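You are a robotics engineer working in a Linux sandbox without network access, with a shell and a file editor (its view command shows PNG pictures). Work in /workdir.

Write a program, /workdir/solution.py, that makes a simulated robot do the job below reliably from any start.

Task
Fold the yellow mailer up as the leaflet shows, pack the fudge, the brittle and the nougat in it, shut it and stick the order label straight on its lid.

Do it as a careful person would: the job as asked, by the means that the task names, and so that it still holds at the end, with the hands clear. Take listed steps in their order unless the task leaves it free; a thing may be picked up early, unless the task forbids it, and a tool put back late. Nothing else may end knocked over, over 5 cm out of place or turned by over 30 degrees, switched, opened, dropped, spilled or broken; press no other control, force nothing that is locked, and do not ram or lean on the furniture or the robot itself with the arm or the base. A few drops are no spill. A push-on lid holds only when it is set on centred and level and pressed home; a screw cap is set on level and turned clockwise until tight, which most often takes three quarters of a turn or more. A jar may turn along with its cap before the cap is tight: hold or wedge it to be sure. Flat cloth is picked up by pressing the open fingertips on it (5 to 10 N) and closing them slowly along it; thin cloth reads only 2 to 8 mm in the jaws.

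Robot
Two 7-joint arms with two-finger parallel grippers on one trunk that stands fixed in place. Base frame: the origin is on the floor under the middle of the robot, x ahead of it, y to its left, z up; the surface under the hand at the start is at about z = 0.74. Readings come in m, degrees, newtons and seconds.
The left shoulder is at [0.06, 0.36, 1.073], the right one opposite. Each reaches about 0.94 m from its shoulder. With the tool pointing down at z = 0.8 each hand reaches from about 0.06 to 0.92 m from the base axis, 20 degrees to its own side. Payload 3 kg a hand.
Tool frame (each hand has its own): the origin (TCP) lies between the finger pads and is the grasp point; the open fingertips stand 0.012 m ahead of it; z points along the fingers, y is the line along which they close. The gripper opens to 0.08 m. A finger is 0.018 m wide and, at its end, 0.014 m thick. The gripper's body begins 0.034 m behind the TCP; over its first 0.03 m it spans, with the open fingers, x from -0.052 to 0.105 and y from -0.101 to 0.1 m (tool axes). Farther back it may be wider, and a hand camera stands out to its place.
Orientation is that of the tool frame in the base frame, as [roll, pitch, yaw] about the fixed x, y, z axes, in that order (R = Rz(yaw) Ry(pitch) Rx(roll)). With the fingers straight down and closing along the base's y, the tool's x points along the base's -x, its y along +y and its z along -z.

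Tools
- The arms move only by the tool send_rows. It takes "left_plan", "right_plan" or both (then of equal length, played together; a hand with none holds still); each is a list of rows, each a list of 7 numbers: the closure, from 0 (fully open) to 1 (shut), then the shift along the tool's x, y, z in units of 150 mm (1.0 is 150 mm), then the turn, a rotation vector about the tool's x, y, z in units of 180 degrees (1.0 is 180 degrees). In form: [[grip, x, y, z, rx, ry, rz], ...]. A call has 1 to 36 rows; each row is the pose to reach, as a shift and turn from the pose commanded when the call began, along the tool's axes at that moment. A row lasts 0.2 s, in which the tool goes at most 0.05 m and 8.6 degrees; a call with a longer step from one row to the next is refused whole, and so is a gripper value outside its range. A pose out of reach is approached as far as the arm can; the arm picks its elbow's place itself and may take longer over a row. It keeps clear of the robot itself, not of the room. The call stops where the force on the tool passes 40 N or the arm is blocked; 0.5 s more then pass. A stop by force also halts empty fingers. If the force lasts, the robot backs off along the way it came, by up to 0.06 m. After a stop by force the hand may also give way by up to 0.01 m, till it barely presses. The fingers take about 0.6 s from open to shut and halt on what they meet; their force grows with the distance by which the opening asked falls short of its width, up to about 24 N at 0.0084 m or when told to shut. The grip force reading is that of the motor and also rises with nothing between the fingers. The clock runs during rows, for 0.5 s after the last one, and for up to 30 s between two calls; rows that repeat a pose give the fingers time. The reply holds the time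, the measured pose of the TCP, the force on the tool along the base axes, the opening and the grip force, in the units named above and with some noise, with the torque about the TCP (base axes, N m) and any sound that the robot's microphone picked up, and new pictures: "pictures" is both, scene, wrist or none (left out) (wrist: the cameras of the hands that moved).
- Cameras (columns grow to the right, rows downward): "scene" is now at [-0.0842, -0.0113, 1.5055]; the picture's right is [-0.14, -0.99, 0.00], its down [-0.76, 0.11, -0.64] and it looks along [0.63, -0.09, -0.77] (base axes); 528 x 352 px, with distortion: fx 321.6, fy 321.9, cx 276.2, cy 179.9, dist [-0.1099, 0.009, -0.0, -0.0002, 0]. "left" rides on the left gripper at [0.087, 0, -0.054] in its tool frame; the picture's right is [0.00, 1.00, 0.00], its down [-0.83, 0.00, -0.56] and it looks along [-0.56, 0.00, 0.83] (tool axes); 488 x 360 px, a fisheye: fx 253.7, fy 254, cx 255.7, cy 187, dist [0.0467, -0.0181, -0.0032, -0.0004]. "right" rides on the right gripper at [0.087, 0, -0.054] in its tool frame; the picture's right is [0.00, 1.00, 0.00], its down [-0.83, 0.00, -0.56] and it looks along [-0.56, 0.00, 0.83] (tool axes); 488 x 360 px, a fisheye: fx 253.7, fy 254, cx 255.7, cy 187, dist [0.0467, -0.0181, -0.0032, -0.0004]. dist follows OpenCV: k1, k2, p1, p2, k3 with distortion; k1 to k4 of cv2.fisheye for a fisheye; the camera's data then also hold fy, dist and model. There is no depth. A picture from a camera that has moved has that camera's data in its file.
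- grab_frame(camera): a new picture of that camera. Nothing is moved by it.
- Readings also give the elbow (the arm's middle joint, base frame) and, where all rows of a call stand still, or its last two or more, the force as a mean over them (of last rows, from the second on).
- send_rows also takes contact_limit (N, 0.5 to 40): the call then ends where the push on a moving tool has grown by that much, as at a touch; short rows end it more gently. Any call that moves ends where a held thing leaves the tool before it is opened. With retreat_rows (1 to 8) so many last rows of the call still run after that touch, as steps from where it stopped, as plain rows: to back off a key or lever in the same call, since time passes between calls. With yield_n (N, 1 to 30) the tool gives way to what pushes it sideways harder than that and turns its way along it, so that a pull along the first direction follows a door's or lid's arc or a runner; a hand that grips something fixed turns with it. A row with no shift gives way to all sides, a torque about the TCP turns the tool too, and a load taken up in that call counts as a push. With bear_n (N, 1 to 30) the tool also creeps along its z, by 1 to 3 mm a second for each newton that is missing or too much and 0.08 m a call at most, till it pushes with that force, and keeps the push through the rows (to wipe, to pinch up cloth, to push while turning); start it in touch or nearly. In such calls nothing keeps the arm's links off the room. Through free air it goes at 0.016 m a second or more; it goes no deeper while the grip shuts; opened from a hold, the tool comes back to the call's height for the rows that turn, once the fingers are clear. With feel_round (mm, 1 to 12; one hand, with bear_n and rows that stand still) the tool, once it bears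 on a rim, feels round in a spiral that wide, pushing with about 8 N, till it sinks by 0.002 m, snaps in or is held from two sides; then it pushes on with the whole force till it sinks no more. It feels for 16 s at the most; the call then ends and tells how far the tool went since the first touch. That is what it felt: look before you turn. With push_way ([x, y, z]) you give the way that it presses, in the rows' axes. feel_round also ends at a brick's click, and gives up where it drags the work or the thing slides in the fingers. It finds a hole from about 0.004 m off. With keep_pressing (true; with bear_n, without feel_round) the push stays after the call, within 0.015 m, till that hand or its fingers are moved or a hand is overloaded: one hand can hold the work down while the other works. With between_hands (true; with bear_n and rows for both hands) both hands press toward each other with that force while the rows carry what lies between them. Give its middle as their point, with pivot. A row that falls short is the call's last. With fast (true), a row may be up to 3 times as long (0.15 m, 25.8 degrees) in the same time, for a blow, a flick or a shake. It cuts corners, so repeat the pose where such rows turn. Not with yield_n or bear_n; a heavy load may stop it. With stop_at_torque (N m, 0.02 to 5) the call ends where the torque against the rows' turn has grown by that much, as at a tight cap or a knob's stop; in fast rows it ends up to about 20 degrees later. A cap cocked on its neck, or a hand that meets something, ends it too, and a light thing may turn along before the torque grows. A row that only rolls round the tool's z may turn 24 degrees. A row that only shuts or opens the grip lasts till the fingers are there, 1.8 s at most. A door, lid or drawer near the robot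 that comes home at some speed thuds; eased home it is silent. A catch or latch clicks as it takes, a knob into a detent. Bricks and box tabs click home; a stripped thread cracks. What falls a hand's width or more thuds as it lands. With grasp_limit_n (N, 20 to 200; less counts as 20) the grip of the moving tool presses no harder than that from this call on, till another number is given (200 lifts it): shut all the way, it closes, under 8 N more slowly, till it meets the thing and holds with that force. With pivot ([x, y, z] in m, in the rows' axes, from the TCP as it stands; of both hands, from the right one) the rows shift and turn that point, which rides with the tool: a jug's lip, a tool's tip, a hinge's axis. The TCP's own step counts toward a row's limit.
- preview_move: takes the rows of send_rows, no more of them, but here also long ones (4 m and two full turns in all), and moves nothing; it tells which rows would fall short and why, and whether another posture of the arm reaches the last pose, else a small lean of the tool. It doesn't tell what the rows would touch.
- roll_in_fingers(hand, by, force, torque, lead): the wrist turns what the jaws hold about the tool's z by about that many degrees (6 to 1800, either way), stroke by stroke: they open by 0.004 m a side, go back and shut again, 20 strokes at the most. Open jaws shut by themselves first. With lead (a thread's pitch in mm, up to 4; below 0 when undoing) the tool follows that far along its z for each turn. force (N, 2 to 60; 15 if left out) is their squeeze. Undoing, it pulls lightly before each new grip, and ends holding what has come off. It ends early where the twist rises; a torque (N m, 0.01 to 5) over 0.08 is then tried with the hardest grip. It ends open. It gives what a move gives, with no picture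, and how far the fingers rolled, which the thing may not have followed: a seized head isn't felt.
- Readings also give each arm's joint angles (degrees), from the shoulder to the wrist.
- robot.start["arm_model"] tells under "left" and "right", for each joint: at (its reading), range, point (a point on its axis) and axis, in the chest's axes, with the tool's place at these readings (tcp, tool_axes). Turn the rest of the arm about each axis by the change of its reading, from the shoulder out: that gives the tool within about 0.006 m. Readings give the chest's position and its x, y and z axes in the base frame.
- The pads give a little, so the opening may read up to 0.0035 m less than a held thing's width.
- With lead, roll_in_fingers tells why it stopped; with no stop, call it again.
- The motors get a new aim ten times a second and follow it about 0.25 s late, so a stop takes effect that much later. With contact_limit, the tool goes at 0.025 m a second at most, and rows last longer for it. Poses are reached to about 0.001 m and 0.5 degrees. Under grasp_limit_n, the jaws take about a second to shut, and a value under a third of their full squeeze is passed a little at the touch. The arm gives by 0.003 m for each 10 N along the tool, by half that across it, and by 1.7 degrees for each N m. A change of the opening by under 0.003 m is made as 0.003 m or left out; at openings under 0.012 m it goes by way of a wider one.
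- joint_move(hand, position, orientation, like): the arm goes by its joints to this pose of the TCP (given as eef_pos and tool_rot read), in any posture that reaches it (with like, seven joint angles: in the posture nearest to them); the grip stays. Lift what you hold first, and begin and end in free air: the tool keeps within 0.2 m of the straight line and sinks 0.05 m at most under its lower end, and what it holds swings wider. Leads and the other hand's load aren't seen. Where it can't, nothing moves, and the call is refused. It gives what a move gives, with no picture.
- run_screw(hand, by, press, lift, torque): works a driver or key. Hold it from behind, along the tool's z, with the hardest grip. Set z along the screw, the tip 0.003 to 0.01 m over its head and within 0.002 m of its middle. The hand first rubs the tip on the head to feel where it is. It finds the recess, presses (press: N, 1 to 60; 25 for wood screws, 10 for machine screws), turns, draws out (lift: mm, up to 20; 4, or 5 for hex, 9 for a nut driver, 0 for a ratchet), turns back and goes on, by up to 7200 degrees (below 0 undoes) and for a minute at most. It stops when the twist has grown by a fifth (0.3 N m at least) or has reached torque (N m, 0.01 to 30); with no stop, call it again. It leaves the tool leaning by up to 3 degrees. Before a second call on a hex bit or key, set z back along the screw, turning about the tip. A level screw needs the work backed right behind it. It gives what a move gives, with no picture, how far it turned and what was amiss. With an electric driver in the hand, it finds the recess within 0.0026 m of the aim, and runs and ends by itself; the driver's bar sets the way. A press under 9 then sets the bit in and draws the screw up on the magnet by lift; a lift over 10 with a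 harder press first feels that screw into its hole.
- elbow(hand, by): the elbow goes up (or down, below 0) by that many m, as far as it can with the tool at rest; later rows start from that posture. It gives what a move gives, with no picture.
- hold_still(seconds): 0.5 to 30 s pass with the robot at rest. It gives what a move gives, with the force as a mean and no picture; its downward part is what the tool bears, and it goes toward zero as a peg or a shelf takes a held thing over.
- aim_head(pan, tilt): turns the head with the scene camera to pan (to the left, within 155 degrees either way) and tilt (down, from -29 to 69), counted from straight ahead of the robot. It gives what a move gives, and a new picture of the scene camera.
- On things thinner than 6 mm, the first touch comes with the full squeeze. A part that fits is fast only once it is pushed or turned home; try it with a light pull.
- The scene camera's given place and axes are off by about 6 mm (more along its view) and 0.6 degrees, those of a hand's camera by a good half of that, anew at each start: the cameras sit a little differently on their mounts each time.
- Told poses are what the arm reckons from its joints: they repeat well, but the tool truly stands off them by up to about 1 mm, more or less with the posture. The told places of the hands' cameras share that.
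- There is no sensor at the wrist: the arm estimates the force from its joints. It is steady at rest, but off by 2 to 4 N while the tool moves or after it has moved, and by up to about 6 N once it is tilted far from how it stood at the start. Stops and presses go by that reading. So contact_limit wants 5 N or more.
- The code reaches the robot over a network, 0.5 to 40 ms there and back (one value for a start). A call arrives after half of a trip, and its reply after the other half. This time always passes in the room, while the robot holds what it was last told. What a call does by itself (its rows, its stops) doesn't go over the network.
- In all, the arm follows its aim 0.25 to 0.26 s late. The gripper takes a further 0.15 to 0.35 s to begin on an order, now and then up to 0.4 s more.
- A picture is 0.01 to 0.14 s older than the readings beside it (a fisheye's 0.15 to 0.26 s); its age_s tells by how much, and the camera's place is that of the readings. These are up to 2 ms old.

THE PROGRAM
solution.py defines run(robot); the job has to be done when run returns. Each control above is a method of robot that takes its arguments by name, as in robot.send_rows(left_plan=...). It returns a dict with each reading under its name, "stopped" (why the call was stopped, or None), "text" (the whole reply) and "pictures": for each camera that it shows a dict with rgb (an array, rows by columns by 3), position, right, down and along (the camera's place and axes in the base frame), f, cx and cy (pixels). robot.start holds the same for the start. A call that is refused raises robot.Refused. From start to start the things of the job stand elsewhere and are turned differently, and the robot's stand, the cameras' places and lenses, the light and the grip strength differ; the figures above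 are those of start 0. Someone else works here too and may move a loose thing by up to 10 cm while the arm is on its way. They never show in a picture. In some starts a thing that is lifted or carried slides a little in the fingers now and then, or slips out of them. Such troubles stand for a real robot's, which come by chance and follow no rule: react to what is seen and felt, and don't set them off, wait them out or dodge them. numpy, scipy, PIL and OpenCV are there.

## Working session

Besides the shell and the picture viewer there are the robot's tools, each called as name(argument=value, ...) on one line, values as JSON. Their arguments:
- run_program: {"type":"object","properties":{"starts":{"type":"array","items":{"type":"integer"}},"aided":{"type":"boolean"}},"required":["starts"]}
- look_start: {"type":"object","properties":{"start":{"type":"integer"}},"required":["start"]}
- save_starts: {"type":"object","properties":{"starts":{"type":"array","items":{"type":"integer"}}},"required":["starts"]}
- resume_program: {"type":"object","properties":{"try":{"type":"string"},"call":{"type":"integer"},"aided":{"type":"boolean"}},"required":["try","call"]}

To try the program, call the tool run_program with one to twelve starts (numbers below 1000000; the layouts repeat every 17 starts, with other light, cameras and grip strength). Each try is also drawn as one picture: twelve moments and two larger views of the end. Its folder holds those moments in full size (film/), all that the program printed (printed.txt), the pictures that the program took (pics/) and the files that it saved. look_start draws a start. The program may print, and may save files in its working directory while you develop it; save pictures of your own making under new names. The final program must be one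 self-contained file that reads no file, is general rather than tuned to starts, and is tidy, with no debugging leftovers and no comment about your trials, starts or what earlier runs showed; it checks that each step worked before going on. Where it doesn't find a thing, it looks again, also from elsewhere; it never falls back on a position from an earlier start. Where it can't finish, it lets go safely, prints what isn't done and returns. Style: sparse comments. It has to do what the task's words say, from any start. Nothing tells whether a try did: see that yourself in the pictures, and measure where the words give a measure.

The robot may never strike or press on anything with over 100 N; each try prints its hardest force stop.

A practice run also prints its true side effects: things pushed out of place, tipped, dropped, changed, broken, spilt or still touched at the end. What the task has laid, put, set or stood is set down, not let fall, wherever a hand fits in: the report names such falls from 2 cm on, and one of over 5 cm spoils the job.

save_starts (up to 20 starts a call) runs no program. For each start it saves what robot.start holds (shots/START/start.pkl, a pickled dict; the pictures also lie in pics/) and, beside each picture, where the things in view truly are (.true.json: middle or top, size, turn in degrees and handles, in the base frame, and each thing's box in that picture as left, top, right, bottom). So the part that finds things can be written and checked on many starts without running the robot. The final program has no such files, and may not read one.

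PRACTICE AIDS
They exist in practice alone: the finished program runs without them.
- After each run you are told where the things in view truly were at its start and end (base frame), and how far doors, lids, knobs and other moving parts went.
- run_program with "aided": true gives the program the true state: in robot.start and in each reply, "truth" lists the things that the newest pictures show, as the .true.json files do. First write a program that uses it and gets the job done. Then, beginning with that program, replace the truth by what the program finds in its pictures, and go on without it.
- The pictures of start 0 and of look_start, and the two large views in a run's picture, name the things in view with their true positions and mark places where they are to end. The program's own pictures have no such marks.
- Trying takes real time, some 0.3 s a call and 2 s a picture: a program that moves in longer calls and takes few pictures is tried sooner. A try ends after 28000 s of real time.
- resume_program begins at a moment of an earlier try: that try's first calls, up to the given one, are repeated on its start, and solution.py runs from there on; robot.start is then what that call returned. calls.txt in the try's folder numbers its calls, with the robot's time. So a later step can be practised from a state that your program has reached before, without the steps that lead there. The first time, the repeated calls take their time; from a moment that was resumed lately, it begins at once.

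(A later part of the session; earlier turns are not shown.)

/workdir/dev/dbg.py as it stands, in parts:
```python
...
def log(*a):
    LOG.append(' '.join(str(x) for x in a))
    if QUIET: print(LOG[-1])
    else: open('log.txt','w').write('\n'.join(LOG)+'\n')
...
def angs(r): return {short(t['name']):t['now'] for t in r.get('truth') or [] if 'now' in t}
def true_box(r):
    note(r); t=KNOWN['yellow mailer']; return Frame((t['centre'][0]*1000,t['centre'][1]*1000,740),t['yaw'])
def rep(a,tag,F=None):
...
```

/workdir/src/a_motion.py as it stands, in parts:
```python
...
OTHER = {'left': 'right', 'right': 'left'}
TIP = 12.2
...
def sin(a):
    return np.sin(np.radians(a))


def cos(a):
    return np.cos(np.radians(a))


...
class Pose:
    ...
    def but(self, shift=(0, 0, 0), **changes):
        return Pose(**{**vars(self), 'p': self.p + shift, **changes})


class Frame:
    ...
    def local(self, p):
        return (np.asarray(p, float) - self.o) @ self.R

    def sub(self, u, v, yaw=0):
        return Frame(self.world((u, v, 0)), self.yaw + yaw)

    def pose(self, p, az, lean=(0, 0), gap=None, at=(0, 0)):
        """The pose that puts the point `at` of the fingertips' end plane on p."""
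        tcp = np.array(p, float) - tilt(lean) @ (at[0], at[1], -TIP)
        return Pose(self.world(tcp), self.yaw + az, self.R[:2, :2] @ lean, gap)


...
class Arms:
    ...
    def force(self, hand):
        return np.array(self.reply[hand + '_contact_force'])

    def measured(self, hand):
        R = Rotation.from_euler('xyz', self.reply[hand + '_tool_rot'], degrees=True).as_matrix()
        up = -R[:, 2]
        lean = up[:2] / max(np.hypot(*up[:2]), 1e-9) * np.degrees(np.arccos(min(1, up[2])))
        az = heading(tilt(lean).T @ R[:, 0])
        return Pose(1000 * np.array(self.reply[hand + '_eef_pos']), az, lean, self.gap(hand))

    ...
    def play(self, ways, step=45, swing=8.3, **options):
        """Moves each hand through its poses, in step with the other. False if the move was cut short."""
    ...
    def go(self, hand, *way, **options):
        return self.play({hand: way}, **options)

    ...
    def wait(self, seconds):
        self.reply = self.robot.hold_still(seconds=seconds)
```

```bash
cd /workdir; cat dev/sim.py; cat dev/m.py dev/t2.py
```

```text
"""Rough local stand-in for the robot and the mailer (development only)."""
import numpy as np, mujoco, pickle, cv2, copy
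from scipy.spatial.transform import Rotation as Rot
from PIL import Image
S0=pickle.load(open('/workdir/shots/0/start.pkl','rb')); AM=S0['arm_model']
T=1.4
def V(a): return ' '.join(f'{x/1000:.5f}' for x in np.ravel(a))
def fk(h,q):
    a=AM[h]; R=np.eye(3); t=np.array([0,0,1.073]); P=[]; A=[]
    for i in range(7):
        p=np.array(a['point'][i]); ax=np.array(a['axis'][i]); ax=ax/np.linalg.norm(ax)
        P.append(R@p+t); A.append(R@ax)
        r=cv2.Rodrigues(ax*np.radians(q[i]-a['at'][i]))[0]; t=t+R@(p-r@p); R=R@r
    return R@np.array(a['tcp'])+t,R@np.array(a['tool_axes']).T,np.array(P),np.array(A)
def ik(h,q,p,R,n=2):
    lim=np.array(AM[h]['range'])
    for _ in range(n):
        p0,R0,P,A=fk(h,q); e=np.r_[p-p0,0.3*cv2.Rodrigues(R@R0.T)[0].ravel()]
        J=np.vstack([np.cross(A,p0-P).T,0.3*A.T]); Ji=J.T@np.linalg.inv(J@J.T+1e-5*np.eye(6))
        z=np.zeros(7); z[2]=-0.01*np.radians(q[2]); z+=0.1*np.radians(np.maximum(0,lim[:,0]+15-q)-np.maximum(0,q-lim[:,1]+15))
        q=np.clip(q+np.clip(np.degrees(Ji@e+z-Ji@(J@z)),-8,8),lim[:,0],lim[:,1])
    return q,np.linalg.norm(e)
def caps(h,q):
    p,R,P,A=fk(h,q); z=R[:,2]; w=P[5]; f=-A[4]*np.sign(A[4]@(P[3]-w))*-1
    f=(P[3]-w); f=A[4]*np.sign(A[4]@f); s=A[5]*(1 if h=='left' else 1)*SIDE
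    return [(P[0],P[2],65),(P[3]-A[3]*.05,P[3]+A[3]*.05,62),(w+f*.33,w+f*.21,58),(w+f*.2+s*.07,w+s*.085,32),(w-s*.01,w+s*.06,50),(w,p-z*.207,50),(p-z*.21,p-z*.135,47)]
SIDE=1
def prism(name,pts): return f'<mesh name="{name}" vertex="{V([[x,y,z] for x,y in pts for z in (-T,T)])}"/>'
EAR=[(95,62.5),(145,62.5),(149,65),(149,99),(124,114),(95,115.5)]
WING=[(87,120),(100,123),(112,132),(125,150),(135,168),(135,207),(87,224)]
FLAP=[(-81,232.7),(81,232.7),(81,266),(75,279),(62,285.5),(-62,285.5),(-75,279),(-81,266)]
def rect(u0,u1,v0,v1): return [(u0,v0),(u1,v0),(u1,v1),(u0,v1)]
def mir(P,su,sv): return [(su*u,sv*v) for u,v in P]
def panels():
    D={'floor':(None,None,None,rect(-98.3,98.3,-58.9,58.9),0),
       'front wall':('floor',(0,-58.9),(-1,0),rect(-94.9,94.9,-117.3,-58.9),190),
       'back wall':('floor',(0,58.9),(1,0),rect(-94.9,94.9,58.9,118.4),190),
       'lid':('back wall',(0,118.4),(1,0),rect(-87,87,118.4,232.7),174),
       'tuck flap':('lid',(0,232.7),(1,0),FLAP,162)}
    for n,s in (('left',-1),('right',1)):
        ax=(0,-s)
        D[n+' front ear']=('front wall',(s*94.9,-89),ax,mir(EAR,s,-1),55)
        D[n+' back ear']=('back wall',(s*94.9,89),ax,mir(EAR,s,1),55)
        D[n+' lid wing']=('lid',(s*87,174),ax,mir(WING,s,1),104)
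        D[n+' outer wall']=('floor',(s*98.3,0),ax,mir(rect(98.3,157.4,-60,60),s,1),120)
        D[n+' wall top']=(n+' outer wall',(s*157.4,0),ax,mir(rect(157.4,164.1,-56,56),s,1),112)
        D[n+' inner wall']=(n+' wall top',(s*164.1,0),ax,mir([(164.1,-56),(220.5,-53),(220.5,53),(164.1,56)],s,1),112)
    return D
D=panels()
def hand_xml(h,ct,ca):
    g=f'contype="{ct}" conaffinity="{ca}"'; x=''
    for s,n in ((1,'a'),(-1,'b')):
        x+=f'''<body name="{h}{n}" gravcomp="1"><joint name="{h}{n}" type="slide" axis="0 {s} 0" range="0 0.04" damping="60" armature="0.1"/>
        <geom name="{h}.tip{n}" type="box" size="{V([8.75,7.25,9.25])}" pos="{V([0,s*7.25,2.75])}" {g} rgba=".15 .15 .15 1" mass=".02"/>
        <geom name="{h}.diag{n}" type="box" size="{V([8.75,3.5,11.75])}" pos="{V([0,s*15.9,-14.15])}" euler="{s*30} 0 0" {g} mass=".01"/>
        <geom name="{h}.mount{n}" type="box" size="{V([11,7.5,10])}" pos="{V([0,s*18.5,-31.5])}" {g} mass=".01"/></body>'''
    return f'''<body name="{h}" gravcomp="1"><inertial pos="0.01 0 -0.05" mass="2" diaginertia=".02 .02 .02"/>
    {''.join(f'<joint name="{h}{i}" type="slide" axis="{a}" stiffness="{k}" damping="150"/>' for i,(a,k) in enumerate((("1 0 0",4000),("0 1 0",4000),("0 0 1",3300))))}
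    <joint name="{h}r" type="ball" stiffness="34" damping="1.0"/>
    <geom name="{h}.body" type="mesh" mesh="body" {g}/><geom name="{h}.box" type="box" size="{V([16,18,27])}" pos="{V([-36,0,-72])}" {g} rgba=".2 .2 .2 1"/>
    <geom name="{h}.cam" type="box" size="{V([19,21,20])}" pos="{V([86,0,-55])}" {g} rgba=".2 .2 .2 1"/><geom name="{h}.bracket" type="box" size="{V([25,10,10])}" pos="{V([50,0,-80])}" {g} rgba=".2 .2 .2 1"/>{x}</body>'''
def build(centre,yaw,edge,sweets,feeder):
    def body(n):
        par,piv,ax,P,L=D[n]
        j='<freejoint name="floor"/>' if par is None else f'<joint name="{n}" pos="{V([*piv,0])}" axis="{ax[0]} {ax[1]} 0" range="-25 {92 if "top" in n or "inner" in n else 141}" damping="{L*2e-5}" armature="2e-5" frictionloss="{L*1.2e-5}" solreflimit=".004 1" solimplimit=".99 .999 .001"/>'
        at=f'pos="{centre[0]} {centre[1]} {0.74+T/1000}" euler="0 0 {yaw}"' if par is None else ''
        return f'<body name="{n}" {at}>{j}<geom name="{n}" type="mesh" mesh="{n}" density="170" rgba=".9 .7 .1 1" contype="1" conaffinity="15"/>'+''.join(body(k) for k in D if D[k][0]==n)+'</body>'
    hull=[[sx*x,sy*y,z] for x,y,z in ((15,100,-34),(26,100,-50),(31,97,-75),(31,90,-100)) for sx in(1,-1) for sy in (1,-1)]
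    arms=''.join(f'<body name="{h}c{i}" mocap="true"><geom name="{h}.arm{i}" type="capsule" size="{c[2]/1000} {np.linalg.norm(c[0]-c[1])/2}" contype="0" conaffinity="1" rgba=".85 .85 .9 1" group="{1 if i>2 else 2}"/></body>' for h in('left','right') for i,c in enumerate(caps(h,AM[h]['at'])))
    sw=''.join(f'<body name="{n}" pos="{p[0]} {p[1]} .7486" euler="0 0 {p[2]}"><freejoint/><geom name="{n}" type="box" size="{V([L/2,20,8.5])}" mass=".04" rgba="{c} 1" contype="1" conaffinity="15"/></body>' for (n,L,c),p in zip((('fudge',74,'.6 .1 .1'),('brittle',70,'.9 .4 .1'),('nougat',66,'.1 .5 .2')),sweets))
    ex=''.join(f'<exclude body1="{s} outer wall" body2="{s} inner wall"/><exclude body1="floor" body2="{s} inner wall"/><exclude body1="floor" body2="{s} wall top"/>' for s in('left','right'))
    eq=''.join(f'<joint joint1="{s} wall top" joint2="{s} inner wall" solref=".004 1" solimp=".99 .999 .001"/><joint joint1="{s}a" joint2="{s}b" solref=".004 1" solimp=".99 .999 .001"/>' for s in('left','right'))
    ac=''.join(f'<position name="{h}{n}" joint="{h}{n}" kp="5700" forcerange="-24 24"/>' for h in('left','right') for n in 'ab')
    return f'''<mujoco><option timestep=".001" integrator="implicitfast" cone="elliptic" impratio="30" noslip_iterations="4"><flag multiccd="enable"/></option>
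    <default><geom solref=".003 1" solimp=".995 .9995 .001" friction=".6" rgba=".8 .8 .8 1"/></default>
    <asset>{''.join(prism(n,D[n][3]) for n in D)}<mesh name="body" vertex="{V(hull)}"/></asset>
    <worldbody><geom name="table" type="box" size=".38 .7 .02" pos="{edge+.38} 0 .72" rgba=".3 .45 .65 1" contype="8" conaffinity="7"/>
    <geom name="feeder" type="box" size=".06 .059 .0375" pos="{feeder[0]} {feeder[1]} .7775" euler="0 0 {feeder[2]}" rgba=".1 .1 .1 1" contype="8" conaffinity="7"/>
    {body('floor')}{sw}{hand_xml('left',2,13)}{hand_xml('right',4,11)}{arms}</worldbody><contact>{ex}</contact><equality>{eq}</equality><actuator>{ac}</actuator></mujoco>'''
class Refused(Exception): pass
class Mock:
    Refused=Refused
    def __init__(s,centre=(0.55,0.1),yaw=180,edge=0.33,sweets=((.45,.55,90),(.55,.55,90),(.65,.55,90)),feeder=(0.6,-0.45,-90),angles={},verbose=True):
        s.m=m=mujoco.MjModel.from_xml_string(build(centre,yaw,edge,sweets,feeder)); s.d=mujoco.MjData(m); s.verbose=verbose
        s.J=[n for n in D if n!='floor']; s.jid=np.array([m.joint(n).id for n in s.J]); s.adr=m.jnt_qposadr[s.jid]
        s.k0=np.array([D[n][4] for n in s.J])*2.8e-3; s.mx=np.zeros(len(s.J)); s.rest=s.mx.copy(); s.lock={}
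        for n,(a,mx) in angles.items():
            i=s.J.index(n); s.d.qpos[s.adr[i]]=np.radians(a); s.mx[i]=mx; s.rest[i]=max(0,.62*(mx-12))
        s.q={h:np.array(AM[h]['at'],float) for h in('left','right')}; s.cmd={}; s.g={h:0. for h in s.q}; s.gn=dict(s.g); s.shots=[]
        for h in s.q:
            p,R=fk(h,s.q[h])[:2]; s.cmd[h]=(p,Rot.from_matrix(R).as_matrix()); s.aim(h,*s.cmd[h]); a=m.joint(h+'0').qposadr[0]
            s.d.qpos[a:a+7]=m.qpos_spring[a:a+7]; s.d.qpos[a+7:a+9]=.04
        s.touch={}; s.gap=(9,''); s.ikerr=0; s.run(.3); s.start=s.reply()
    def aim(s,h,p,R,arm=True):
        a=s.m.joint(h+'0').qposadr[0]; s.m.qpos_spring[a:a+3]=p; s.m.qpos_spring[a+3:a+7]=Rot.from_matrix(R).as_quat()[[3,0,1,2]]
        if arm:
            s.q[h],e=ik(h,s.q[h],p,R); s.ikerr=max(getattr(s,'ikerr',0),e)
            for i,(a,b,r) in enumerate(caps(h,s.q[h])):
                k=s.m.body(f'{h}c{i}').mocapid[0]; s.d.mocap_pos[k]=(a+b)/2; mujoco.mju_quatZ2Vec(s.d.mocap_quat[k],a-b)
    def tick(s):
        m,d=s.m,s.d; th=np.degrees(d.qpos[s.adr]); s.mx=np.maximum(s.mx,th); tg=.65*(th-12)
        s.rest=np.maximum(np.maximum(s.rest,.8*tg),s.rest+(tg-s.rest)*.01/1.8)
        m.jnt_stiffness[s.jid]=s.k0*np.clip(1-(s.mx-20)/75,.22,1); m.qpos_spring[s.adr]=np.radians(s.rest)
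        for n in('left','right'):
            I=[s.J.index(n+k) for k in(' outer wall',' wall top',' inner wall')]
            if np.all(np.abs(th[I]-90)<4): s.lock[n]=1
            if n in s.lock: m.jnt_stiffness[s.jid[I]]=8; m.qpos_spring[s.adr[I]]=np.pi/2; m.dof_damping[m.jnt_dofadr[s.jid[I]]]=.05
            s.gn[n]+=np.clip(s.g[n]-s.gn[n],-.017,.017)
            for f in 'ab': d.actuator(n+f).ctrl=.04*(1-s.gn[n])-(.005 if s.gn[n]>.999 else 0)
        mujoco.mj_step(m,d,10)
    def look(s):
        m,d=s.m,s.d; f=np.zeros(6); F={h:np.zeros(3) for h in s.q}
        for i in range(d.ncon):
            a,b=m.geom(d.contact.geom1[i]).name,m.geom(d.contact.geom2[i]).name
            if '.' in a or '.' in b:
                mujoco.mj_contactForce(m,d,i,f); w=d.contact.frame[i].reshape(3,3).T@f[:3]
                for n,sg in((a,-1),(b,1)):
                    if '.' in n and 'arm' not in n: F[n.split('.')[0]]+=sg*w
                if '.' not in a: a,b=b,a
                k=a[0].upper()+a[a.index('.'):]+'>'+b; s.touch[k]=max(s.touch.get(k,0),f[0])
        s.F=F; return max(np.linalg.norm(x) for x in F.values())
    def clearance(s):
        for a in('body','box','cam','arm2','arm3','arm4','arm5','arm6'):
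            for b in('body','box','cam','arm2','arm3','arm4','arm5','arm6'):
                x=mujoco.mj_geomDistance(s.m,s.d,s.m.geom('left.'+a).id,s.m.geom('right.'+b).id,.06,None)
                if x!=0 and x<s.gap[0]: s.gap=(x,a+'/'+b)
    def run(s,t):
        for _ in range(int(t*100)): s.tick()
        s.look()
    def pose(s,h): return s.d.body(h).xpos.copy(),s.d.body(h).xmat.reshape(3,3).copy()
    def reply(s,stopped=None):
        r={'stopped':stopped,'text':'','time_s':round(s.d.time,1),'pictures':{}}
        for h in s.q:
            p,R=s.pose(h); gap=s.d.joint(h+'a').qpos[0]*2
            r.update({h+'_eef_pos':p.tolist(),h+'_tool_rot':Rot.from_matrix(R).as_euler('xyz',degrees=True).tolist(),h+'_contact_force':s.F[h].tolist(),h+'_finger_gap':round(gap,4),h+'_grip_force':abs(s.d.actuator(h+'a').force[0]),h+'_joint angles':np.round(s.q[h]).tolist()})
        def th(n,name):
            b=s.d.body(n); R=b.xmat.reshape(3,3)
            return {'name':name,'centre':np.round(b.xpos,4).tolist(),'yaw':round(np.degrees(np.arctan2(R[1,0],R[0,0])),1),'tilt':round(np.degrees(np.arccos(min(1,R[2,2]))))}
        r['truth']=[th('floor','yellow mailer')]+[th(n,n) for n in('fudge','brittle','nougat')]+[{'name':'yellow mailer '+n,'now':round(np.degrees(s.d.qpos[a]),1)} for n,a in zip(s.J,s.adr)]
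        return r
    def notes(s):
        t=' '.join(f'{k}:{v:.1f}' for k,v in s.touch.items() if '.tip' not in k or 'table' in k or 'feeder' in k or v>8)
        if s.gap[0]<.03: t+=f' GAP {s.gap[0]*1000:.0f} {s.gap[1]}'
        if s.ikerr>.004: t+=f' IK {s.ikerr*1000:.0f}'
        s.touch={}; s.gap=(9,''); s.ikerr=0; return t
    def send_rows(s,left_plan=None,right_plan=None,fast=False,**kw):
        P={}
        for h,rows in(('left',left_plan),('right',right_plan)):
            if rows:
                p,R=s.cmd[h]; P[h]=[(p,R,s.g[h])]+[(p+R@np.array(r[1:4])*.15,R@Rot.from_rotvec(np.array(r[4:])*np.pi).as_matrix(),r[0]) for r in rows]
        n=len(next(iter(P.values())))-1; stopped=None
        for i in range(n):
            dr={h:cv2.Rodrigues(P[h][i][1].T@P[h][i+1][1])[0] for h in P}
            for h in P:
                if np.linalg.norm(P[h][i][0]-P[h][i+1][0])>.0501*(3 if fast else 1) or np.linalg.norm(dr[h])>.1505*(3 if fast else 1) and np.linalg.norm(dr[h][:2])>1e-3: raise Refused('long row')
            for k in range(1,21):
                for h in P:
                    s.g[h]=P[h][i][2] if k<20 else P[h][i+1][2]
                    s.cmd[h]=(P[h][i][0]+(P[h][i+1][0]-P[h][i][0])*k/20,P[h][i][1]@cv2.Rodrigues(dr[h]*k/20)[0]); s.aim(h,*s.cmd[h],arm=k%4==0)
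                s.tick()
                if k%4==0 and s.look()>40: stopped='force'; break
            s.clearance()
            if stopped: break
        if stopped:
            for h in s.q: s.cmd[h]=s.pose(h); s.aim(h,*s.cmd[h])
        s.run(.5); return s.reply(stopped)
    def hold_still(s,seconds): s.run(seconds); return s.reply()
    def preview_move(s,**k): return {'text':'every row is in reach'}
    def shot(s,tag='',az=-60,el=25,dist=.75,at=(0,0,.05),size=(400,300),arms=False):
        m,d=s.m,s.d; R=d.body('floor').xmat.reshape(3,3); a=np.arctan2(R[1,0],R[0,0]); c=d.body('floor').xpos+Rot.from_euler('z',a).apply(at); a+=np.radians(az); e=np.radians(el)
        f=-np.array([np.cos(a)*np.cos(e),np.sin(a)*np.cos(e),np.sin(e)]); r=np.cross(f,[0,0,1]); r/=np.linalg.norm(r); dn=np.cross(f,r); W,H=size
        x,y=np.meshgrid((np.arange(W)-W/2)/W*.6,(np.arange(H)-H/2)/W*.6); v=(f+x[...,None]*r+y[...,None]*dn).reshape(-1,3); v/=np.linalg.norm(v,axis=1)[:,None]
        gid=np.zeros(W*H,np.int32); ds=np.zeros(W*H); nr=np.zeros(W*H*3)
        mujoco.mj_multiRay(m,d,c-f*dist,v.ravel(),np.array([1,1,arms,0,0,0],np.uint8),1,-1,gid,ds,nr,W*H,5.)
        nr=nr.reshape(-1,3); L=-f*.6+dn*-.6+r*.5; sh=.55+.45*np.abs(nr@L/np.linalg.norm(L)); im=np.where(gid[:,None]>=0,m.geom_rgba[gid,:3]*sh[:,None],1).reshape(H,W,3); g=gid.reshape(H,W)
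        im[1:][g[1:]!=g[:-1]]*=.45; im[:,1:][g[:,1:]!=g[:,:-1]]*=.45
        im=(im*255).astype(np.uint8).copy(); cv2.putText(im,tag,(4,14),0,.5,(200,0,0),1); s.shots.append(im)
    def sheet(s,path='/workdir/v/a.png',cols=4):
        I=s.shots+[s.shots[0]*0]*(-len(s.shots)%cols); Image.fromarray(np.vstack([np.hstack(I[i:i+cols]) for i in range(0,len(I),cols)])).save(path)
import sys,warnings; sys.path.insert(0,'/workdir/dev')
import sim
from sim import Mock
def load(*files):
    g={}
    for f in files: exec(compile(open('/workdir/'+f).read(),f,'exec'),g)
    g['QUIET']=True; return g
from m import *
g=load('src/a_motion.py','dev/dbg.py','dev/f2.py')
r=Mock(centre=(.52,.05),yaw=0); r.view=dict(az=180,el=15,dist=.95,at=(0,.07,.08)); g['run'](r); r.sheet(cols=5)
```

```bash
cd /workdir; for d in 025_start9 025_start60; do echo $d; cut -c1-230 runs/$d/log.txt; done; cat dev/e16.py; cut -c1-220 runs/020_start6/log.txt; ls runs/025_start9 runs/025_start9/film
```

```text
025_start9
touch 5.6  [629,-5,742 y-172.0 t0]  L[-0.5,-126.5,12.0] F[-0.0,-0.8,0.7] g39.9/0 R[-0.3,31.2,24.3] F[-0.5,-0.8,-1.3] g69.9/0  
hold 7.5  [630,-5,741 y-172.0 t0]  L[0.7,-126.7,12.2] F[-0.1,-0.6,0.5] g39.9/0 R[-0.1,30.9,17.3] F[6.3,2.0,17.3] g70.1/0  
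pre 8.6  [631,-6,741 y-172.0 t0]  L[0.3,-126.5,11.9] F[-1.5,-8.6,0.4] g39.9/0 R[-0.3,30.8,17.1] F[4.5,2.9,16.2] g70.3/1  
arc3 9.6 fw=1 [631,-6,741 y-172.0 t0]  L[0.7,-126.3,13.3] F[-2.1,-8.4,-0.8] g39.9/0 R[-0.3,30.8,17.1] F[4.4,2.9,16.1] g70.3/1  
arc7 10.4 fw=4 [631,-7,741 y-172.0 t0]  L[0.5,-126.8,16.8] F[-1.8,-8.2,-0.5] g39.7/0 R[-0.7,30.1,17.1] F[3.5,3.3,15.7] g70.3/0  
arc13 11.6  [631,-7,741 y-172.0 t0]  L[1.5,-121.9,23.6] F[-1.8,-0.7,0.3] g39.9/0 R[-0.8,30.1,17.1] F[3.4,3.6,16.1] g70.3/1  
arc25 13.1  [631,-7,741 y-172.0 t0]  L[1.4,-117.7,33.7] F[-3.2,0.4,1.1] g39.9/0 R[-0.8,30.1,17.1] F[3.2,3.3,16.1] g70.3/0  
arc50 15.6  [631,-7,741 y-172.0 t0]  L[1.8,-104.5,51.7] F[-2.2,-1.0,0.2] g39.9/0 R[-0.8,30.1,17.1] F[3.4,3.3,16.2] g70.3/1  
let go! 17.3  [631,-7,741 y-172.0 t0]  L[1.7,-141.3,57.0] F[-2.4,-0.1,-0.3] g39.9/0 R[-0.8,30.1,17.1] F[3.7,3.8,16.5] g70.3/0  
f90! 21.8  [631,-7,741 y-172.0 t0]  L[1.7,-77.7,49.4] F[-4.0,-0.4,0.1] g39.9/0 R[-0.8,30.1,17.1] F[3.8,3.3,17.0] g70.3/1  
f140! 27.6  [631,-7,741 y-172.0 t0]  L[1.7,-42.8,37.3] F[-2.3,-0.7,0.0] g39.9/0 R[-0.8,30.0,17.1] F[3.3,3.4,16.4] g70.3/1  
off! 29.1  [631,-7,741 y-172.0 t0]  L[2.2,-83.7,80.5] F[-3.5,-1.2,0.1] g39.9/0 R[-0.8,30.0,17.1] F[3.0,3.7,15.8] g70.3/1  
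touch 34.3  [630,-1,742 y-172.0 t0]  L[1.2,-19.0,21.8] F[-1.2,-0.0,0.5] g69.7/0 R[1.1,294.8,12.4] F[0.4,1.4,1.2] g39.9/0  
hold 36.2  [631,-1,741 y-172.0 t0]  L[1.7,-19.0,14.5] F[0.9,-5.2,17.7] g69.9/0 R[2.3,294.4,12.5] F[0.5,1.3,1.0] g39.9/0  
pre 37.3  [631,-1,741 y-172.0 t0]  L[1.7,-19.0,14.5] F[1.0,-5.4,17.7] g69.9/0 R[2.2,294.2,12.5] F[-0.2,10.4,2.3] g40.1/0  
arc3 38.5  [630,1,741 y-172.0 t0]  L[0.8,-17.4,14.7] F[-0.9,-1.8,1.6] g69.9/0 R[2.0,295.3,14.1] F[0.3,1.0,-1.4] g39.9/0 stopped in row 2 (left hand): the force on the tool passed its limit at 40 N (the readings are from after the 
arc7 39.4  [630,5,742 y-172.0 t0]  L[1.2,-13.4,14.7] F[-0.9,-1.4,0.9] g69.7/0 R[1.8,293.4,16.7] F[-1.4,-0.0,-0.4] g39.9/0  
arc13 40.5  [630,5,742 y-172.0 t0]  L[1.3,-13.3,14.7] F[-0.9,-1.5,1.0] g69.7/0 R[1.9,293.0,21.7] F[0.2,0.7,-0.3] g39.9/0  
arc25 42.0  [630,5,741 y-172.0 t0]  L[1.3,-13.3,14.7] F[-0.9,-1.4,1.0] g69.7/0 R[1.1,289.6,31.4] F[-1.5,-0.2,0.3] g39.9/0  
arc50 44.5  [630,5,741 y-172.0 t0]  L[1.2,-13.4,14.7] F[-0.8,-1.5,1.0] g69.7/0 R[1.2,277.4,47.6] F[0.6,0.0,-0.9] g39.9/0  
let go! 46.2  [630,5,741 y-172.0 t0]  L[1.2,-13.4,14.7] F[-0.9,-1.4,1.0] g69.7/0 R[1.4,312.2,52.3] F[0.4,-0.2,0.5] g39.9/0  
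b45! 51.0  [630,5,741 y-172.0 t0]  L[1.3,-13.3,14.7] F[-0.7,-1.7,0.6] g69.7/0 R[1.5,218.5,142.4] F[-1.6,0.4,-0.7] g39.9/0  
b88! 53.9  [630,5,742 y-172.0 t0]  L[1.2,-13.4,14.7] F[-0.6,-1.7,0.6] g69.7/0 R[1.4,86.9,190.2] F[0.7,0.8,-1.0] g39.9/0  
free! 55.8  [630,5,742 y-172.0 t0]  L[0.4,-213.1,118.8] F[-1.1,-0.6,1.0] g69.7/0 R[1.2,87.2,190.1] F[0.1,-0.3,-0.8] g39.9/0  
b105! 57.5  [630,5,742 y-172.0 t0]  L[0.4,-213.4,118.9] F[-1.0,-0.1,0.9] g69.7/0 R[1.5,40.6,155.2] F[1.3,1.0,-0.3] g39.9/0  
b122! 59.2  [630,5,742 y-172.0 t0]  L[0.4,-213.4,118.9] F[-1.0,-0.1,1.0] g69.7/0 R[1.6,11.6,116.3] F[-0.1,-1.2,-0.7] g39.9/0  
b140! 60.4  [630,5,742 y-172.0 t0]  L[0.4,-213.3,118.9] F[-1.0,0.1,0.9] g69.7/0 R[1.1,-11.6,83.0] F[-0.9,0.2,0.5] g39.9/0  
held 63.4  [630,5,742 y-172.0 t0]  L[0.4,-213.6,118.9] F[-1.0,0.0,0.8] g69.7/0 R[1.5,-11.7,83.5] F[-0.9,0.0,0.0] g39.9/0  
off! 67.6  [630,5,742 y-172.0 t0]  L[0.5,-213.4,118.9] F[-1.0,0.1,1.1] g69.7/0 R[1.6,150.4,125.9] F[-1.3,-0.9,0.1] g39.9/0  
025_start60
touch 5.8  [629,-5,742 y-172.0 t0]  L[-0.8,-126.5,12.4] F[0.6,-0.2,2.0] g0.0/25 R[-0.4,30.5,24.1] F[0.2,0.6,3.0] g70.0/0  
hold 7.7  [629,-5,741 y-172.0 t0]  L[-0.5,-126.8,12.4] F[0.5,-0.4,3.1] g0.0/25 R[-1.1,30.5,17.6] F[5.8,2.7,20.9] g70.0/0  
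pre 9.1  [631,-8,741 y-172.0 t0]  L[0.1,-126.9,12.5] F[-0.2,-10.6,2.6] g0.0/25 R[-0.6,29.2,17.7] F[4.8,4.7,20.1] g70.0/0  
arc3 10.0 fw=1 [631,-8,741 y-172.0 t0]  L[-0.0,-126.5,14.0] F[-1.7,-10.4,2.0] g0.0/25 R[-0.6,29.2,17.6] F[4.6,4.7,19.8] g70.0/0  
arc7 10.9 fw=4 [631,-8,741 y-172.0 t0]  L[0.1,-126.4,16.4] F[-2.3,-10.2,0.1] g0.0/25 R[-0.7,29.2,17.6] F[4.7,4.9,19.9] g70.0/0  
arc13 12.0 fw=9 [631,-8,741 y-172.0 t0]  L[0.3,-126.1,21.3] F[0.0,-9.2,-0.5] g0.0/24 R[-0.7,29.2,17.6] F[4.7,4.9,20.0] g70.0/1  
arc25 13.6 fw=16 [631,-8,742 y-172.0 t1]  L[-0.1,-123.5,31.1] F[-0.9,-11.8,-0.5] g0.0/25 R[-0.9,29.6,17.9] F[5.0,6.0,20.7] g70.0/1  
arc50 14.7 fw=4 [632,-11,742 y-172.0 t0]  L[0.6,-124.2,34.1] F[1.0,0.2,2.0] g0.0/25 R[-0.4,27.0,18.1] F[-1.9,-0.0,2.1] g70.0/0 stopped in row 4 (right hand): the force on the tool passed its limit at 40 N (the readings are from af
let go! 16.9 fw=4 [632,-11,741 y-172.0 t0]  L[1.2,-146.1,58.1] F[0.9,1.1,2.8] g0.0/25 R[-0.9,27.0,18.0] F[-1.7,-0.2,3.5] g70.0/0  
f90! 22.8 fw=4 [632,-10,741 y-172.0 t0]  L[1.5,-81.6,51.1] F[2.9,0.5,1.4] g40.0/0 R[-0.7,28.0,18.0] F[-0.8,-0.8,3.3] g70.0/0  
f140! 28.6 fw=4 [632,-10,741 y-172.0 t0]  L[1.3,-46.7,37.7] F[1.4,0.7,2.4] g40.0/0 R[-0.7,28.0,18.0] F[-0.2,-0.5,3.6] g70.0/0  
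off! 30.1 fw=4 [632,-10,741 y-172.0 t0]  L[1.2,-88.2,80.6] F[1.4,-0.5,1.3] g40.0/0 R[-0.7,27.9,18.0] F[-0.6,-1.0,2.9] g70.0/0  
touch 35.2 fw=4 [631,-2,742 y-172.0 t0]  L[1.5,-21.0,22.9] F[1.5,0.1,1.2] g70.0/0 R[1.4,294.3,13.0] F[1.0,2.7,6.5] g0.0/24  
hold 37.2 fw=4 [631,-1,741 y-172.0 t0]  L[1.1,-19.7,15.1] F[8.0,-4.5,15.5] g70.0/0 R[1.6,294.9,13.0] F[0.2,2.2,6.0] g0.0/24  
pre 38.6 fw=4 [631,4,741 y-172.0 t0]  L[0.2,-15.6,15.5] F[2.5,-0.1,1.7] g69.8/0 R[2.1,298.3,13.0] F[1.8,-2.1,2.2] g0.0/24 stopped in row 4 (left hand): the force on the tool passed its limit at 40 N (the readings are from after th
arc3 39.6 fw=4 [631,8,741 y-172.0 t0]  L[0.8,-11.6,15.6] F[2.3,0.4,1.0] g70.0/0 R[3.1,295.2,13.9] F[-0.6,-0.9,1.5] g0.0/24  
arc7 40.5 fw=4 [631,8,741 y-172.0 t0]  L[0.7,-11.6,15.6] F[2.5,0.5,0.8] g70.0/0 R[2.8,294.5,16.4] F[-1.9,-1.1,2.4] g0.0/23  
arc13 41.6 fw=4 [631,8,742 y-172.0 t0]  L[0.7,-11.6,15.7] F[2.3,0.5,0.6] g70.0/0 R[3.2,294.5,21.5] F[-1.9,0.2,2.4] g0.0/24  
arc25 43.1 fw=4 [631,8,742 y-172.0 t0]  L[0.8,-11.6,15.6] F[2.4,0.5,0.9] g70.0/0 R[2.8,290.3,30.5] F[0.8,0.7,1.5] g0.0/24  
arc50 45.7 fw=4 [631,8,742 y-172.0 t0]  L[0.7,-11.6,15.6] F[2.4,0.5,0.9] g70.0/0 R[2.7,278.8,45.9] F[-0.4,0.6,1.6] g0.0/24  
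let go! 47.6 fw=4 [631,7,742 y-172.0 t0]  L[0.6,-12.6,15.6] F[2.5,0.0,0.8] g70.0/0 R[3.2,314.4,52.5] F[1.5,-1.4,2.2] g0.0/24  
b45! 52.5 fw=4 [632,7,742 y-172.0 t0]  L[1.5,-12.7,15.6] F[1.6,0.2,1.2] g70.0/0 R[3.6,219.8,142.4] F[-0.5,0.3,1.6] g40.0/0  
b88! 55.4 fw=4 [632,7,742 y-172.0 t0]  L[1.5,-12.8,15.6] F[1.2,-0.1,1.9] g70.0/0 R[3.2,88.9,190.5] F[-2.5,-0.8,0.9] g40.0/0  
free! 57.5 fw=4 [632,7,742 y-172.0 t0]  L[2.0,-212.1,120.1] F[2.0,-0.2,2.2] g70.0/0 R[3.2,88.2,190.5] F[-1.6,0.1,1.3] g40.0/0  
b105! 59.2 fw=4 [632,7,742 y-172.0 t0]  L[2.0,-212.0,120.1] F[1.9,-0.2,2.2] g70.0/0 R[3.0,42.3,155.3] F[-0.6,0.4,2.4] g40.0/0  
b122! 60.9 fw=4 [632,7,742 y-172.0 t0]  L[2.0,-212.0,120.1] F[1.7,-0.1,2.3] g70.0/0 R[3.3,13.2,116.4] F[-0.9,0.2,1.0] g40.0/0  
b140! 62.0 fw=4 [632,7,742 y-172.0 t0]  L[2.1,-212.1,120.1] F[1.9,-0.4,2.4] g70.0/0 R[3.1,-10.1,83.5] F[-0.8,-1.6,2.0] g40.0/0  
held 65.0 fw=4 [632,7,742 y-172.0 t0]  L[2.0,-212.1,120.1] F[1.9,-0.3,2.3] g70.0/0 R[3.2,-9.9,83.4] F[-0.8,-1.5,1.8] g40.0/0  
off! 69.3 fw=4 [632,7,742 y-172.0 t0]  L[2.0,-211.9,120.1] F[1.7,0.1,1.9] g70.0/0 R[3.7,152.1,125.6] F[-1.1,0.7,1.6] g40.0/0  
def run(robot):
    b=X(robot); b.frame(); P=b.P; rep=b.rep
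    yaw=box(b.last)[1]
    if yaw==-76:
        Q=lambda d,h:P(162+d+9,0,h,0); L=60; ax=0; H=lambda h:P(10,0,h,180); key='riw'
    else:
        Q=lambda d,h:P(80,-59-d-14,h,0); L=58.5; ax=1; H=lambda h:P(-40,0,h,180); key='fw'
    b.play({'left':b.path('left',[(*H(100),0.0)]),'right':b.path('right',[(*Q(L+10,100),1.0)])})
    b.go('left',H(10),H(7),H(4),H(2),H(-1),H(-4)); rep('hold')
    for dep in (1.5,3):
        b.frame()
        b.go('right',Q(L+5,12),Q(L+5,5),Q(L+5,2.5),Q(L+5,1),Q(L+5,0)); rep('down')
        b.go('right',Q(L+5,0.5),Q(L+2.5,0.5),Q(L+1,0.5)); rep('pre')
        b.go('right',Q(L,0.5),Q(L-dep,0.5)); rep('push')
        for h in (2,4,6,9,12,16,20,25,30):
            b.go('right',Q(np.sqrt(L*L-h*h)-dep,h+0.5)); rep('h%d'%h)
        b.go('right',Q(L+5,25))
hold 5.4  [0.479, -0.021, 0.741] -76.0 0 R [241.0, -0.5, 112.1] [0.4, -0.7, -0.3] L [10.6, 0.3, 15.2] [-6.8, -2.2, 17.4]  
down 7.2  [0.479, -0.021, 0.741] -76.0 0 R [236.4, -0.4, 12.2] [-0.3, 0.7, 0.4] L [10.7, 0.4, 15.2] [-6.5, -1.8, 17.4]  
pre 8.3  [0.479, -0.021, 0.741] -76.0 0 R [232.3, -0.1, 12.9] [-0.0, 0.3, -0.2] L [10.8, 0.4, 15.2] [-6.0, -1.6, 17.0]  
push 9.2  [0.479, -0.021, 0.741] -76.0 0 R [230.6, -0.2, 13.0] [2.0, -0.2, -0.2] L [10.8, 0.4, 15.2] [-6.4, -1.7, 17.5]  
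h2 9.9 row=0.9 [0.479, -0.021, 0.741] -76.0 0 R [230.6, -0.2, 15.0] [3.6, -0.2, -0.1] L [10.8, 0.4, 15.2] [-6.4, -1.5, 17.2]  
h4 10.6 row=1.4 [0.479, -0.021, 0.741] -76.0 0 R [230.6, -0.2, 16.6] [3.4, -1.1, -0.4] L [10.8, 0.4, 15.2] [-6.4, -1.5, 17.1]  
h6 11.3 rwt=0.8 row=0.7 [0.479, -0.021, 0.741] -76.0 0 R [230.1, 0.1, 19.4] [-0.2, -0.4, -0.2] L [10.8, 0.4, 15.2] [-5.8, -1.3, 16.7]  
h9 12.0 rwt=0.8 row=0.7 [0.479, -0.021, 0.741] -76.0 0 R [228.7, -0.0, 21.6] [0.1, -0.4, -0.6] L [10.8, 0.4, 15.2] [-6.4, -1.6, 17.4]  
h12 12.7 rwt=0.8 row=0.7 [0.479, -0.021, 0.741] -76.0 0 R [228.6, -0.6, 24.3] [0.4, -0.4, -1.0] L [10.8, 0.4, 15.2] [-6.1, -1.7, 17.2]  
h16 13.4 rwt=0.8 row=0.7 [0.479, -0.021, 0.741] -76.0 0 R [227.5, -0.1, 28.5] [0.8, -0.5, -0.6] L [10.8, 0.4, 15.2] [-5.9, -1.4, 16.7]  
h20 14.2 rwt=0.8 row=0.7 [0.479, -0.021, 0.741] -76.0 0 R [226.2, -0.0, 32.6] [0.4, -0.3, -0.2] L [10.8, 0.4, 15.2] [-5.8, -1.3, 16.9]  
h25 14.9 rwt=0.8 row=0.7 [0.479, -0.021, 0.741] -76.0 0 R [224.3, -0.4, 37.6] [-0.1, -0.7, -0.7] L [10.8, 0.5, 15.2] [-6.1, -2.0, 17.5]  
h30 15.6 rwt=0.8 row=0.7 [0.479, -0.021, 0.741] -76.0 0 R [221.4, -0.6, 42.3] [-0.3, -0.0, 0.0] L [10.8, 0.5, 15.2] [-6.4, -1.5, 17.3]  
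down 17.8 rwt=0.8 row=0.7 [0.479, -0.021, 0.741] -76.0 0 R [235.8, -0.4, 12.5] [-0.5, 0.6, -0.2] L [10.8, 0.5, 15.2] [-5.9, -1.3, 16.8]  
pre 18.9 rwt=0.8 row=0.7 [0.479, -0.021, 0.741] -76.0 0 R [232.0, -0.3, 12.7] [-0.1, 1.2, 0.1] L [10.8, 0.5, 15.2] [-6.0, -1.6, 17.4]  
push 19.8 rwt=0.8 row=0.6 [0.479, -0.021, 0.741] -76.0 0 R [230.7, -0.4, 13.0] [4.9, 0.9, -0.2] L [10.8, 0.5, 15.2] [-6.3, -1.5, 17.3]  
h2 20.5 rwt=0.8 row=1.2 [0.479, -0.021, 0.741] -76.0 0 R [230.6, -0.3, 14.1] [6.8, 1.0, -0.8] L [10.8, 0.5, 15.2] [-6.3, -1.5, 17.1]  
h4 21.2 rwt=0.8 row=2.3 [0.479, -0.021, 0.741] -76.0 0 R [230.4, -0.1, 16.4] [6.7, 0.6, -0.5] L [10.8, 0.5, 15.2] [-6.3, -1.6, 17.3]  
h6 21.9 riw=1.2 rwt=1.5 row=2.7 [0.479, -0.021, 0.741] -76.0 0 R [230.3, -0.3, 19.2] [6.5, 0.1, -0.3] L [10.8, 0.5, 15.2] [-6.0, -1.5, 17.0]  
h9 22.7 riw=2.6 rwt=2.9 row=2.7 [0.479, -0.021, 0.741] -76.0 0 R [230.0, -0.1, 22.0] [6.2, 0.1, 0.1] L [10.8, 0.5, 15.2] [-6.2, -1.6, 17.3]  
h12 23.4 riw=3.9 rwt=4.3 row=2.8 [0.479, -0.021, 0.741] -76.0 0 R [229.5, -0.0, 24.8] [6.2, -0.2, 0.2] L [10.8, 0.5, 15.2] [-6.3, -1.5, 17.4]  
h16 24.1 riw=5.8 rwt=6.1 row=3.0 [0.479, -0.021, 0.741] -76.0 0 R [228.8, -0.3, 29.0] [6.5, 1.0, 0.7] L [10.8, 0.5, 15.2] [-6.1, -1.3, 16.9]  
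h20 24.8 riw=7.5 rwt=7.7 row=3.1 [0.479, -0.021, 0.741] -76.0 0 R [227.9, -0.3, 32.8] [7.7, 0.2, 0.2] L [10.8, 0.5, 15.2] [-6.1, -1.2, 16.9]  
h25 25.5 riw=11.8 rwt=12.0 row=2.0 [0.479, -0.021, 0.741] -76.0 0 R [225.3, -0.2, 38.7] [6.9, -0.9, 1.2] L [10.8, 0.5, 15.2] [-6.2, -1.2, 16.8]  
h30 26.2 riw=14.8 rwt=14.9 row=1.6 [0.479, -0.021, 0.741] -76.0 0 R [222.6, -0.2, 43.7] [6.5, 1.4, 1.2] L [10.8, 0.5, 15.2] [-6.3, -1.6, 17.3]  
runs/025_start9:
calls.txt
film
film.png
log.txt
pics
printed.txt
solution.py

runs/025_start9/film:
00_0s.png
01_6s.png
02_12s.png
03_17s.png
04_25s.png
05_30s.png
06_42s.png
07_47s.png
08_53s.png
09_59s.png
10_66s.png
11_68s.png
```

View /workdir/start0/pics/000_scene.png

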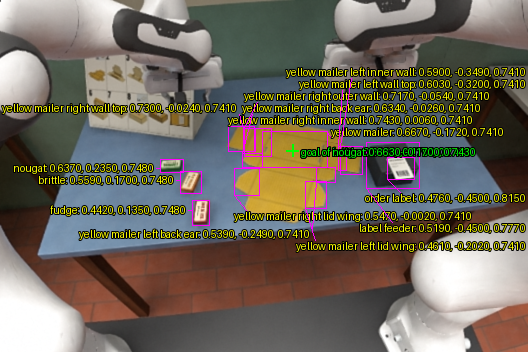

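```bash
cd /workdir; cat > dev/f3.py <<'E'
def run(robot):
    a = Arms(robot); B = true_box(a.reply)
    fh = 'right' if abs(B.yaw) < 90 else 'left'; oh = OTHER[fh]; L = 58.4; U = 45
    holder = B.pose((U, 36, 2.8), 90, (0, 18), 70, at=(0, 8.75))
    a.play({fh: [B.pose((U, -130, 80), -90, gap=0)], oh: [holder.but((0, 0, 80))]})
    a.go(oh, holder.but((0, 0, 7))); a.go(oh, holder.but((0, 0, -7)), step=2.2); rep(a, 'hold')
    def show(tag):
        r = a.reply; F = true_box(r); m = a.measured(fh); p = F.local(m.p + m.R @ (-8.75 if az == -90 else 0, 0, TIP)); t = angs(r).get('fw', np.nan)
        log(f"   {tag} t{r['time_s']} fw={t:.1f} tip v{p[1]:.1f} h{p[2]:.1f} edge h{L*sin(t):.1f} F{np.round(a.force(fh)@F.R,1)[1:]} H{np.round(a.force(oh)@F.R,1)[1:]}", r['stopped'] and 'STOP' or '')
    for gap, pre, az, follow in ((0, 4, -90, 0), (40, 4, -90, 0), (0, 4, -90, 1), (0, 4, 0, 0), (0, 6, -90, 0), (0, 2.5, -90, 1), (40, 4, -90, 1)):
        log('gap', gap, 'pre', pre, 'az', az, 'follow', follow)
        H = true_box(a.reply).sub(U, -58.9); w = 8.75 if az == -90 else 14.5
        edge = lambda v, h, t=0: H.pose((0, v, h), az if az else (180 if fh == 'left' and abs(B.yaw) < 90 else 0), (0, -t * follow), gap, at=(0, w))
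        a.go(fh, edge(-L - 6, 25), edge(-L - 6, 6))
        a.go(fh, edge(-L - 6, -1), edge(-L - 2, -1), step=2.5); show('down')
        a.go(fh, edge(-L + pre, -0.5), step=2); show('pre')
        on = lambda t: edge(-(L - pre) * cos(t), (L - pre) * sin(t) - 0.5, t)
        a.go(fh, on(8)); show('8')
        a.wait(1); show('wait')
        a.go(fh, on(16)); show('16')
        a.wait(1); show('wait')
        a.go(fh, edge(-L - 6, 20), edge(-L - 6, 28), edge(-L + 15, 28), edge(-L + 15, 8), step=12)
        a.go(fh, edge(-L + 15, 1.5), step=2.2); a.wait(1); a.go(fh, edge(-L + 15, 25)); show('flat')
        if a.force(oh)[2] < 6: a.go(oh, holder.but((0, 0, 7))); a.go(oh, holder.but((0, 0, -7)), step=2.2)
E
cat src/a_motion.py dev/dbg.py dev/f3.py > solution.py
```

```text
(no output)
```

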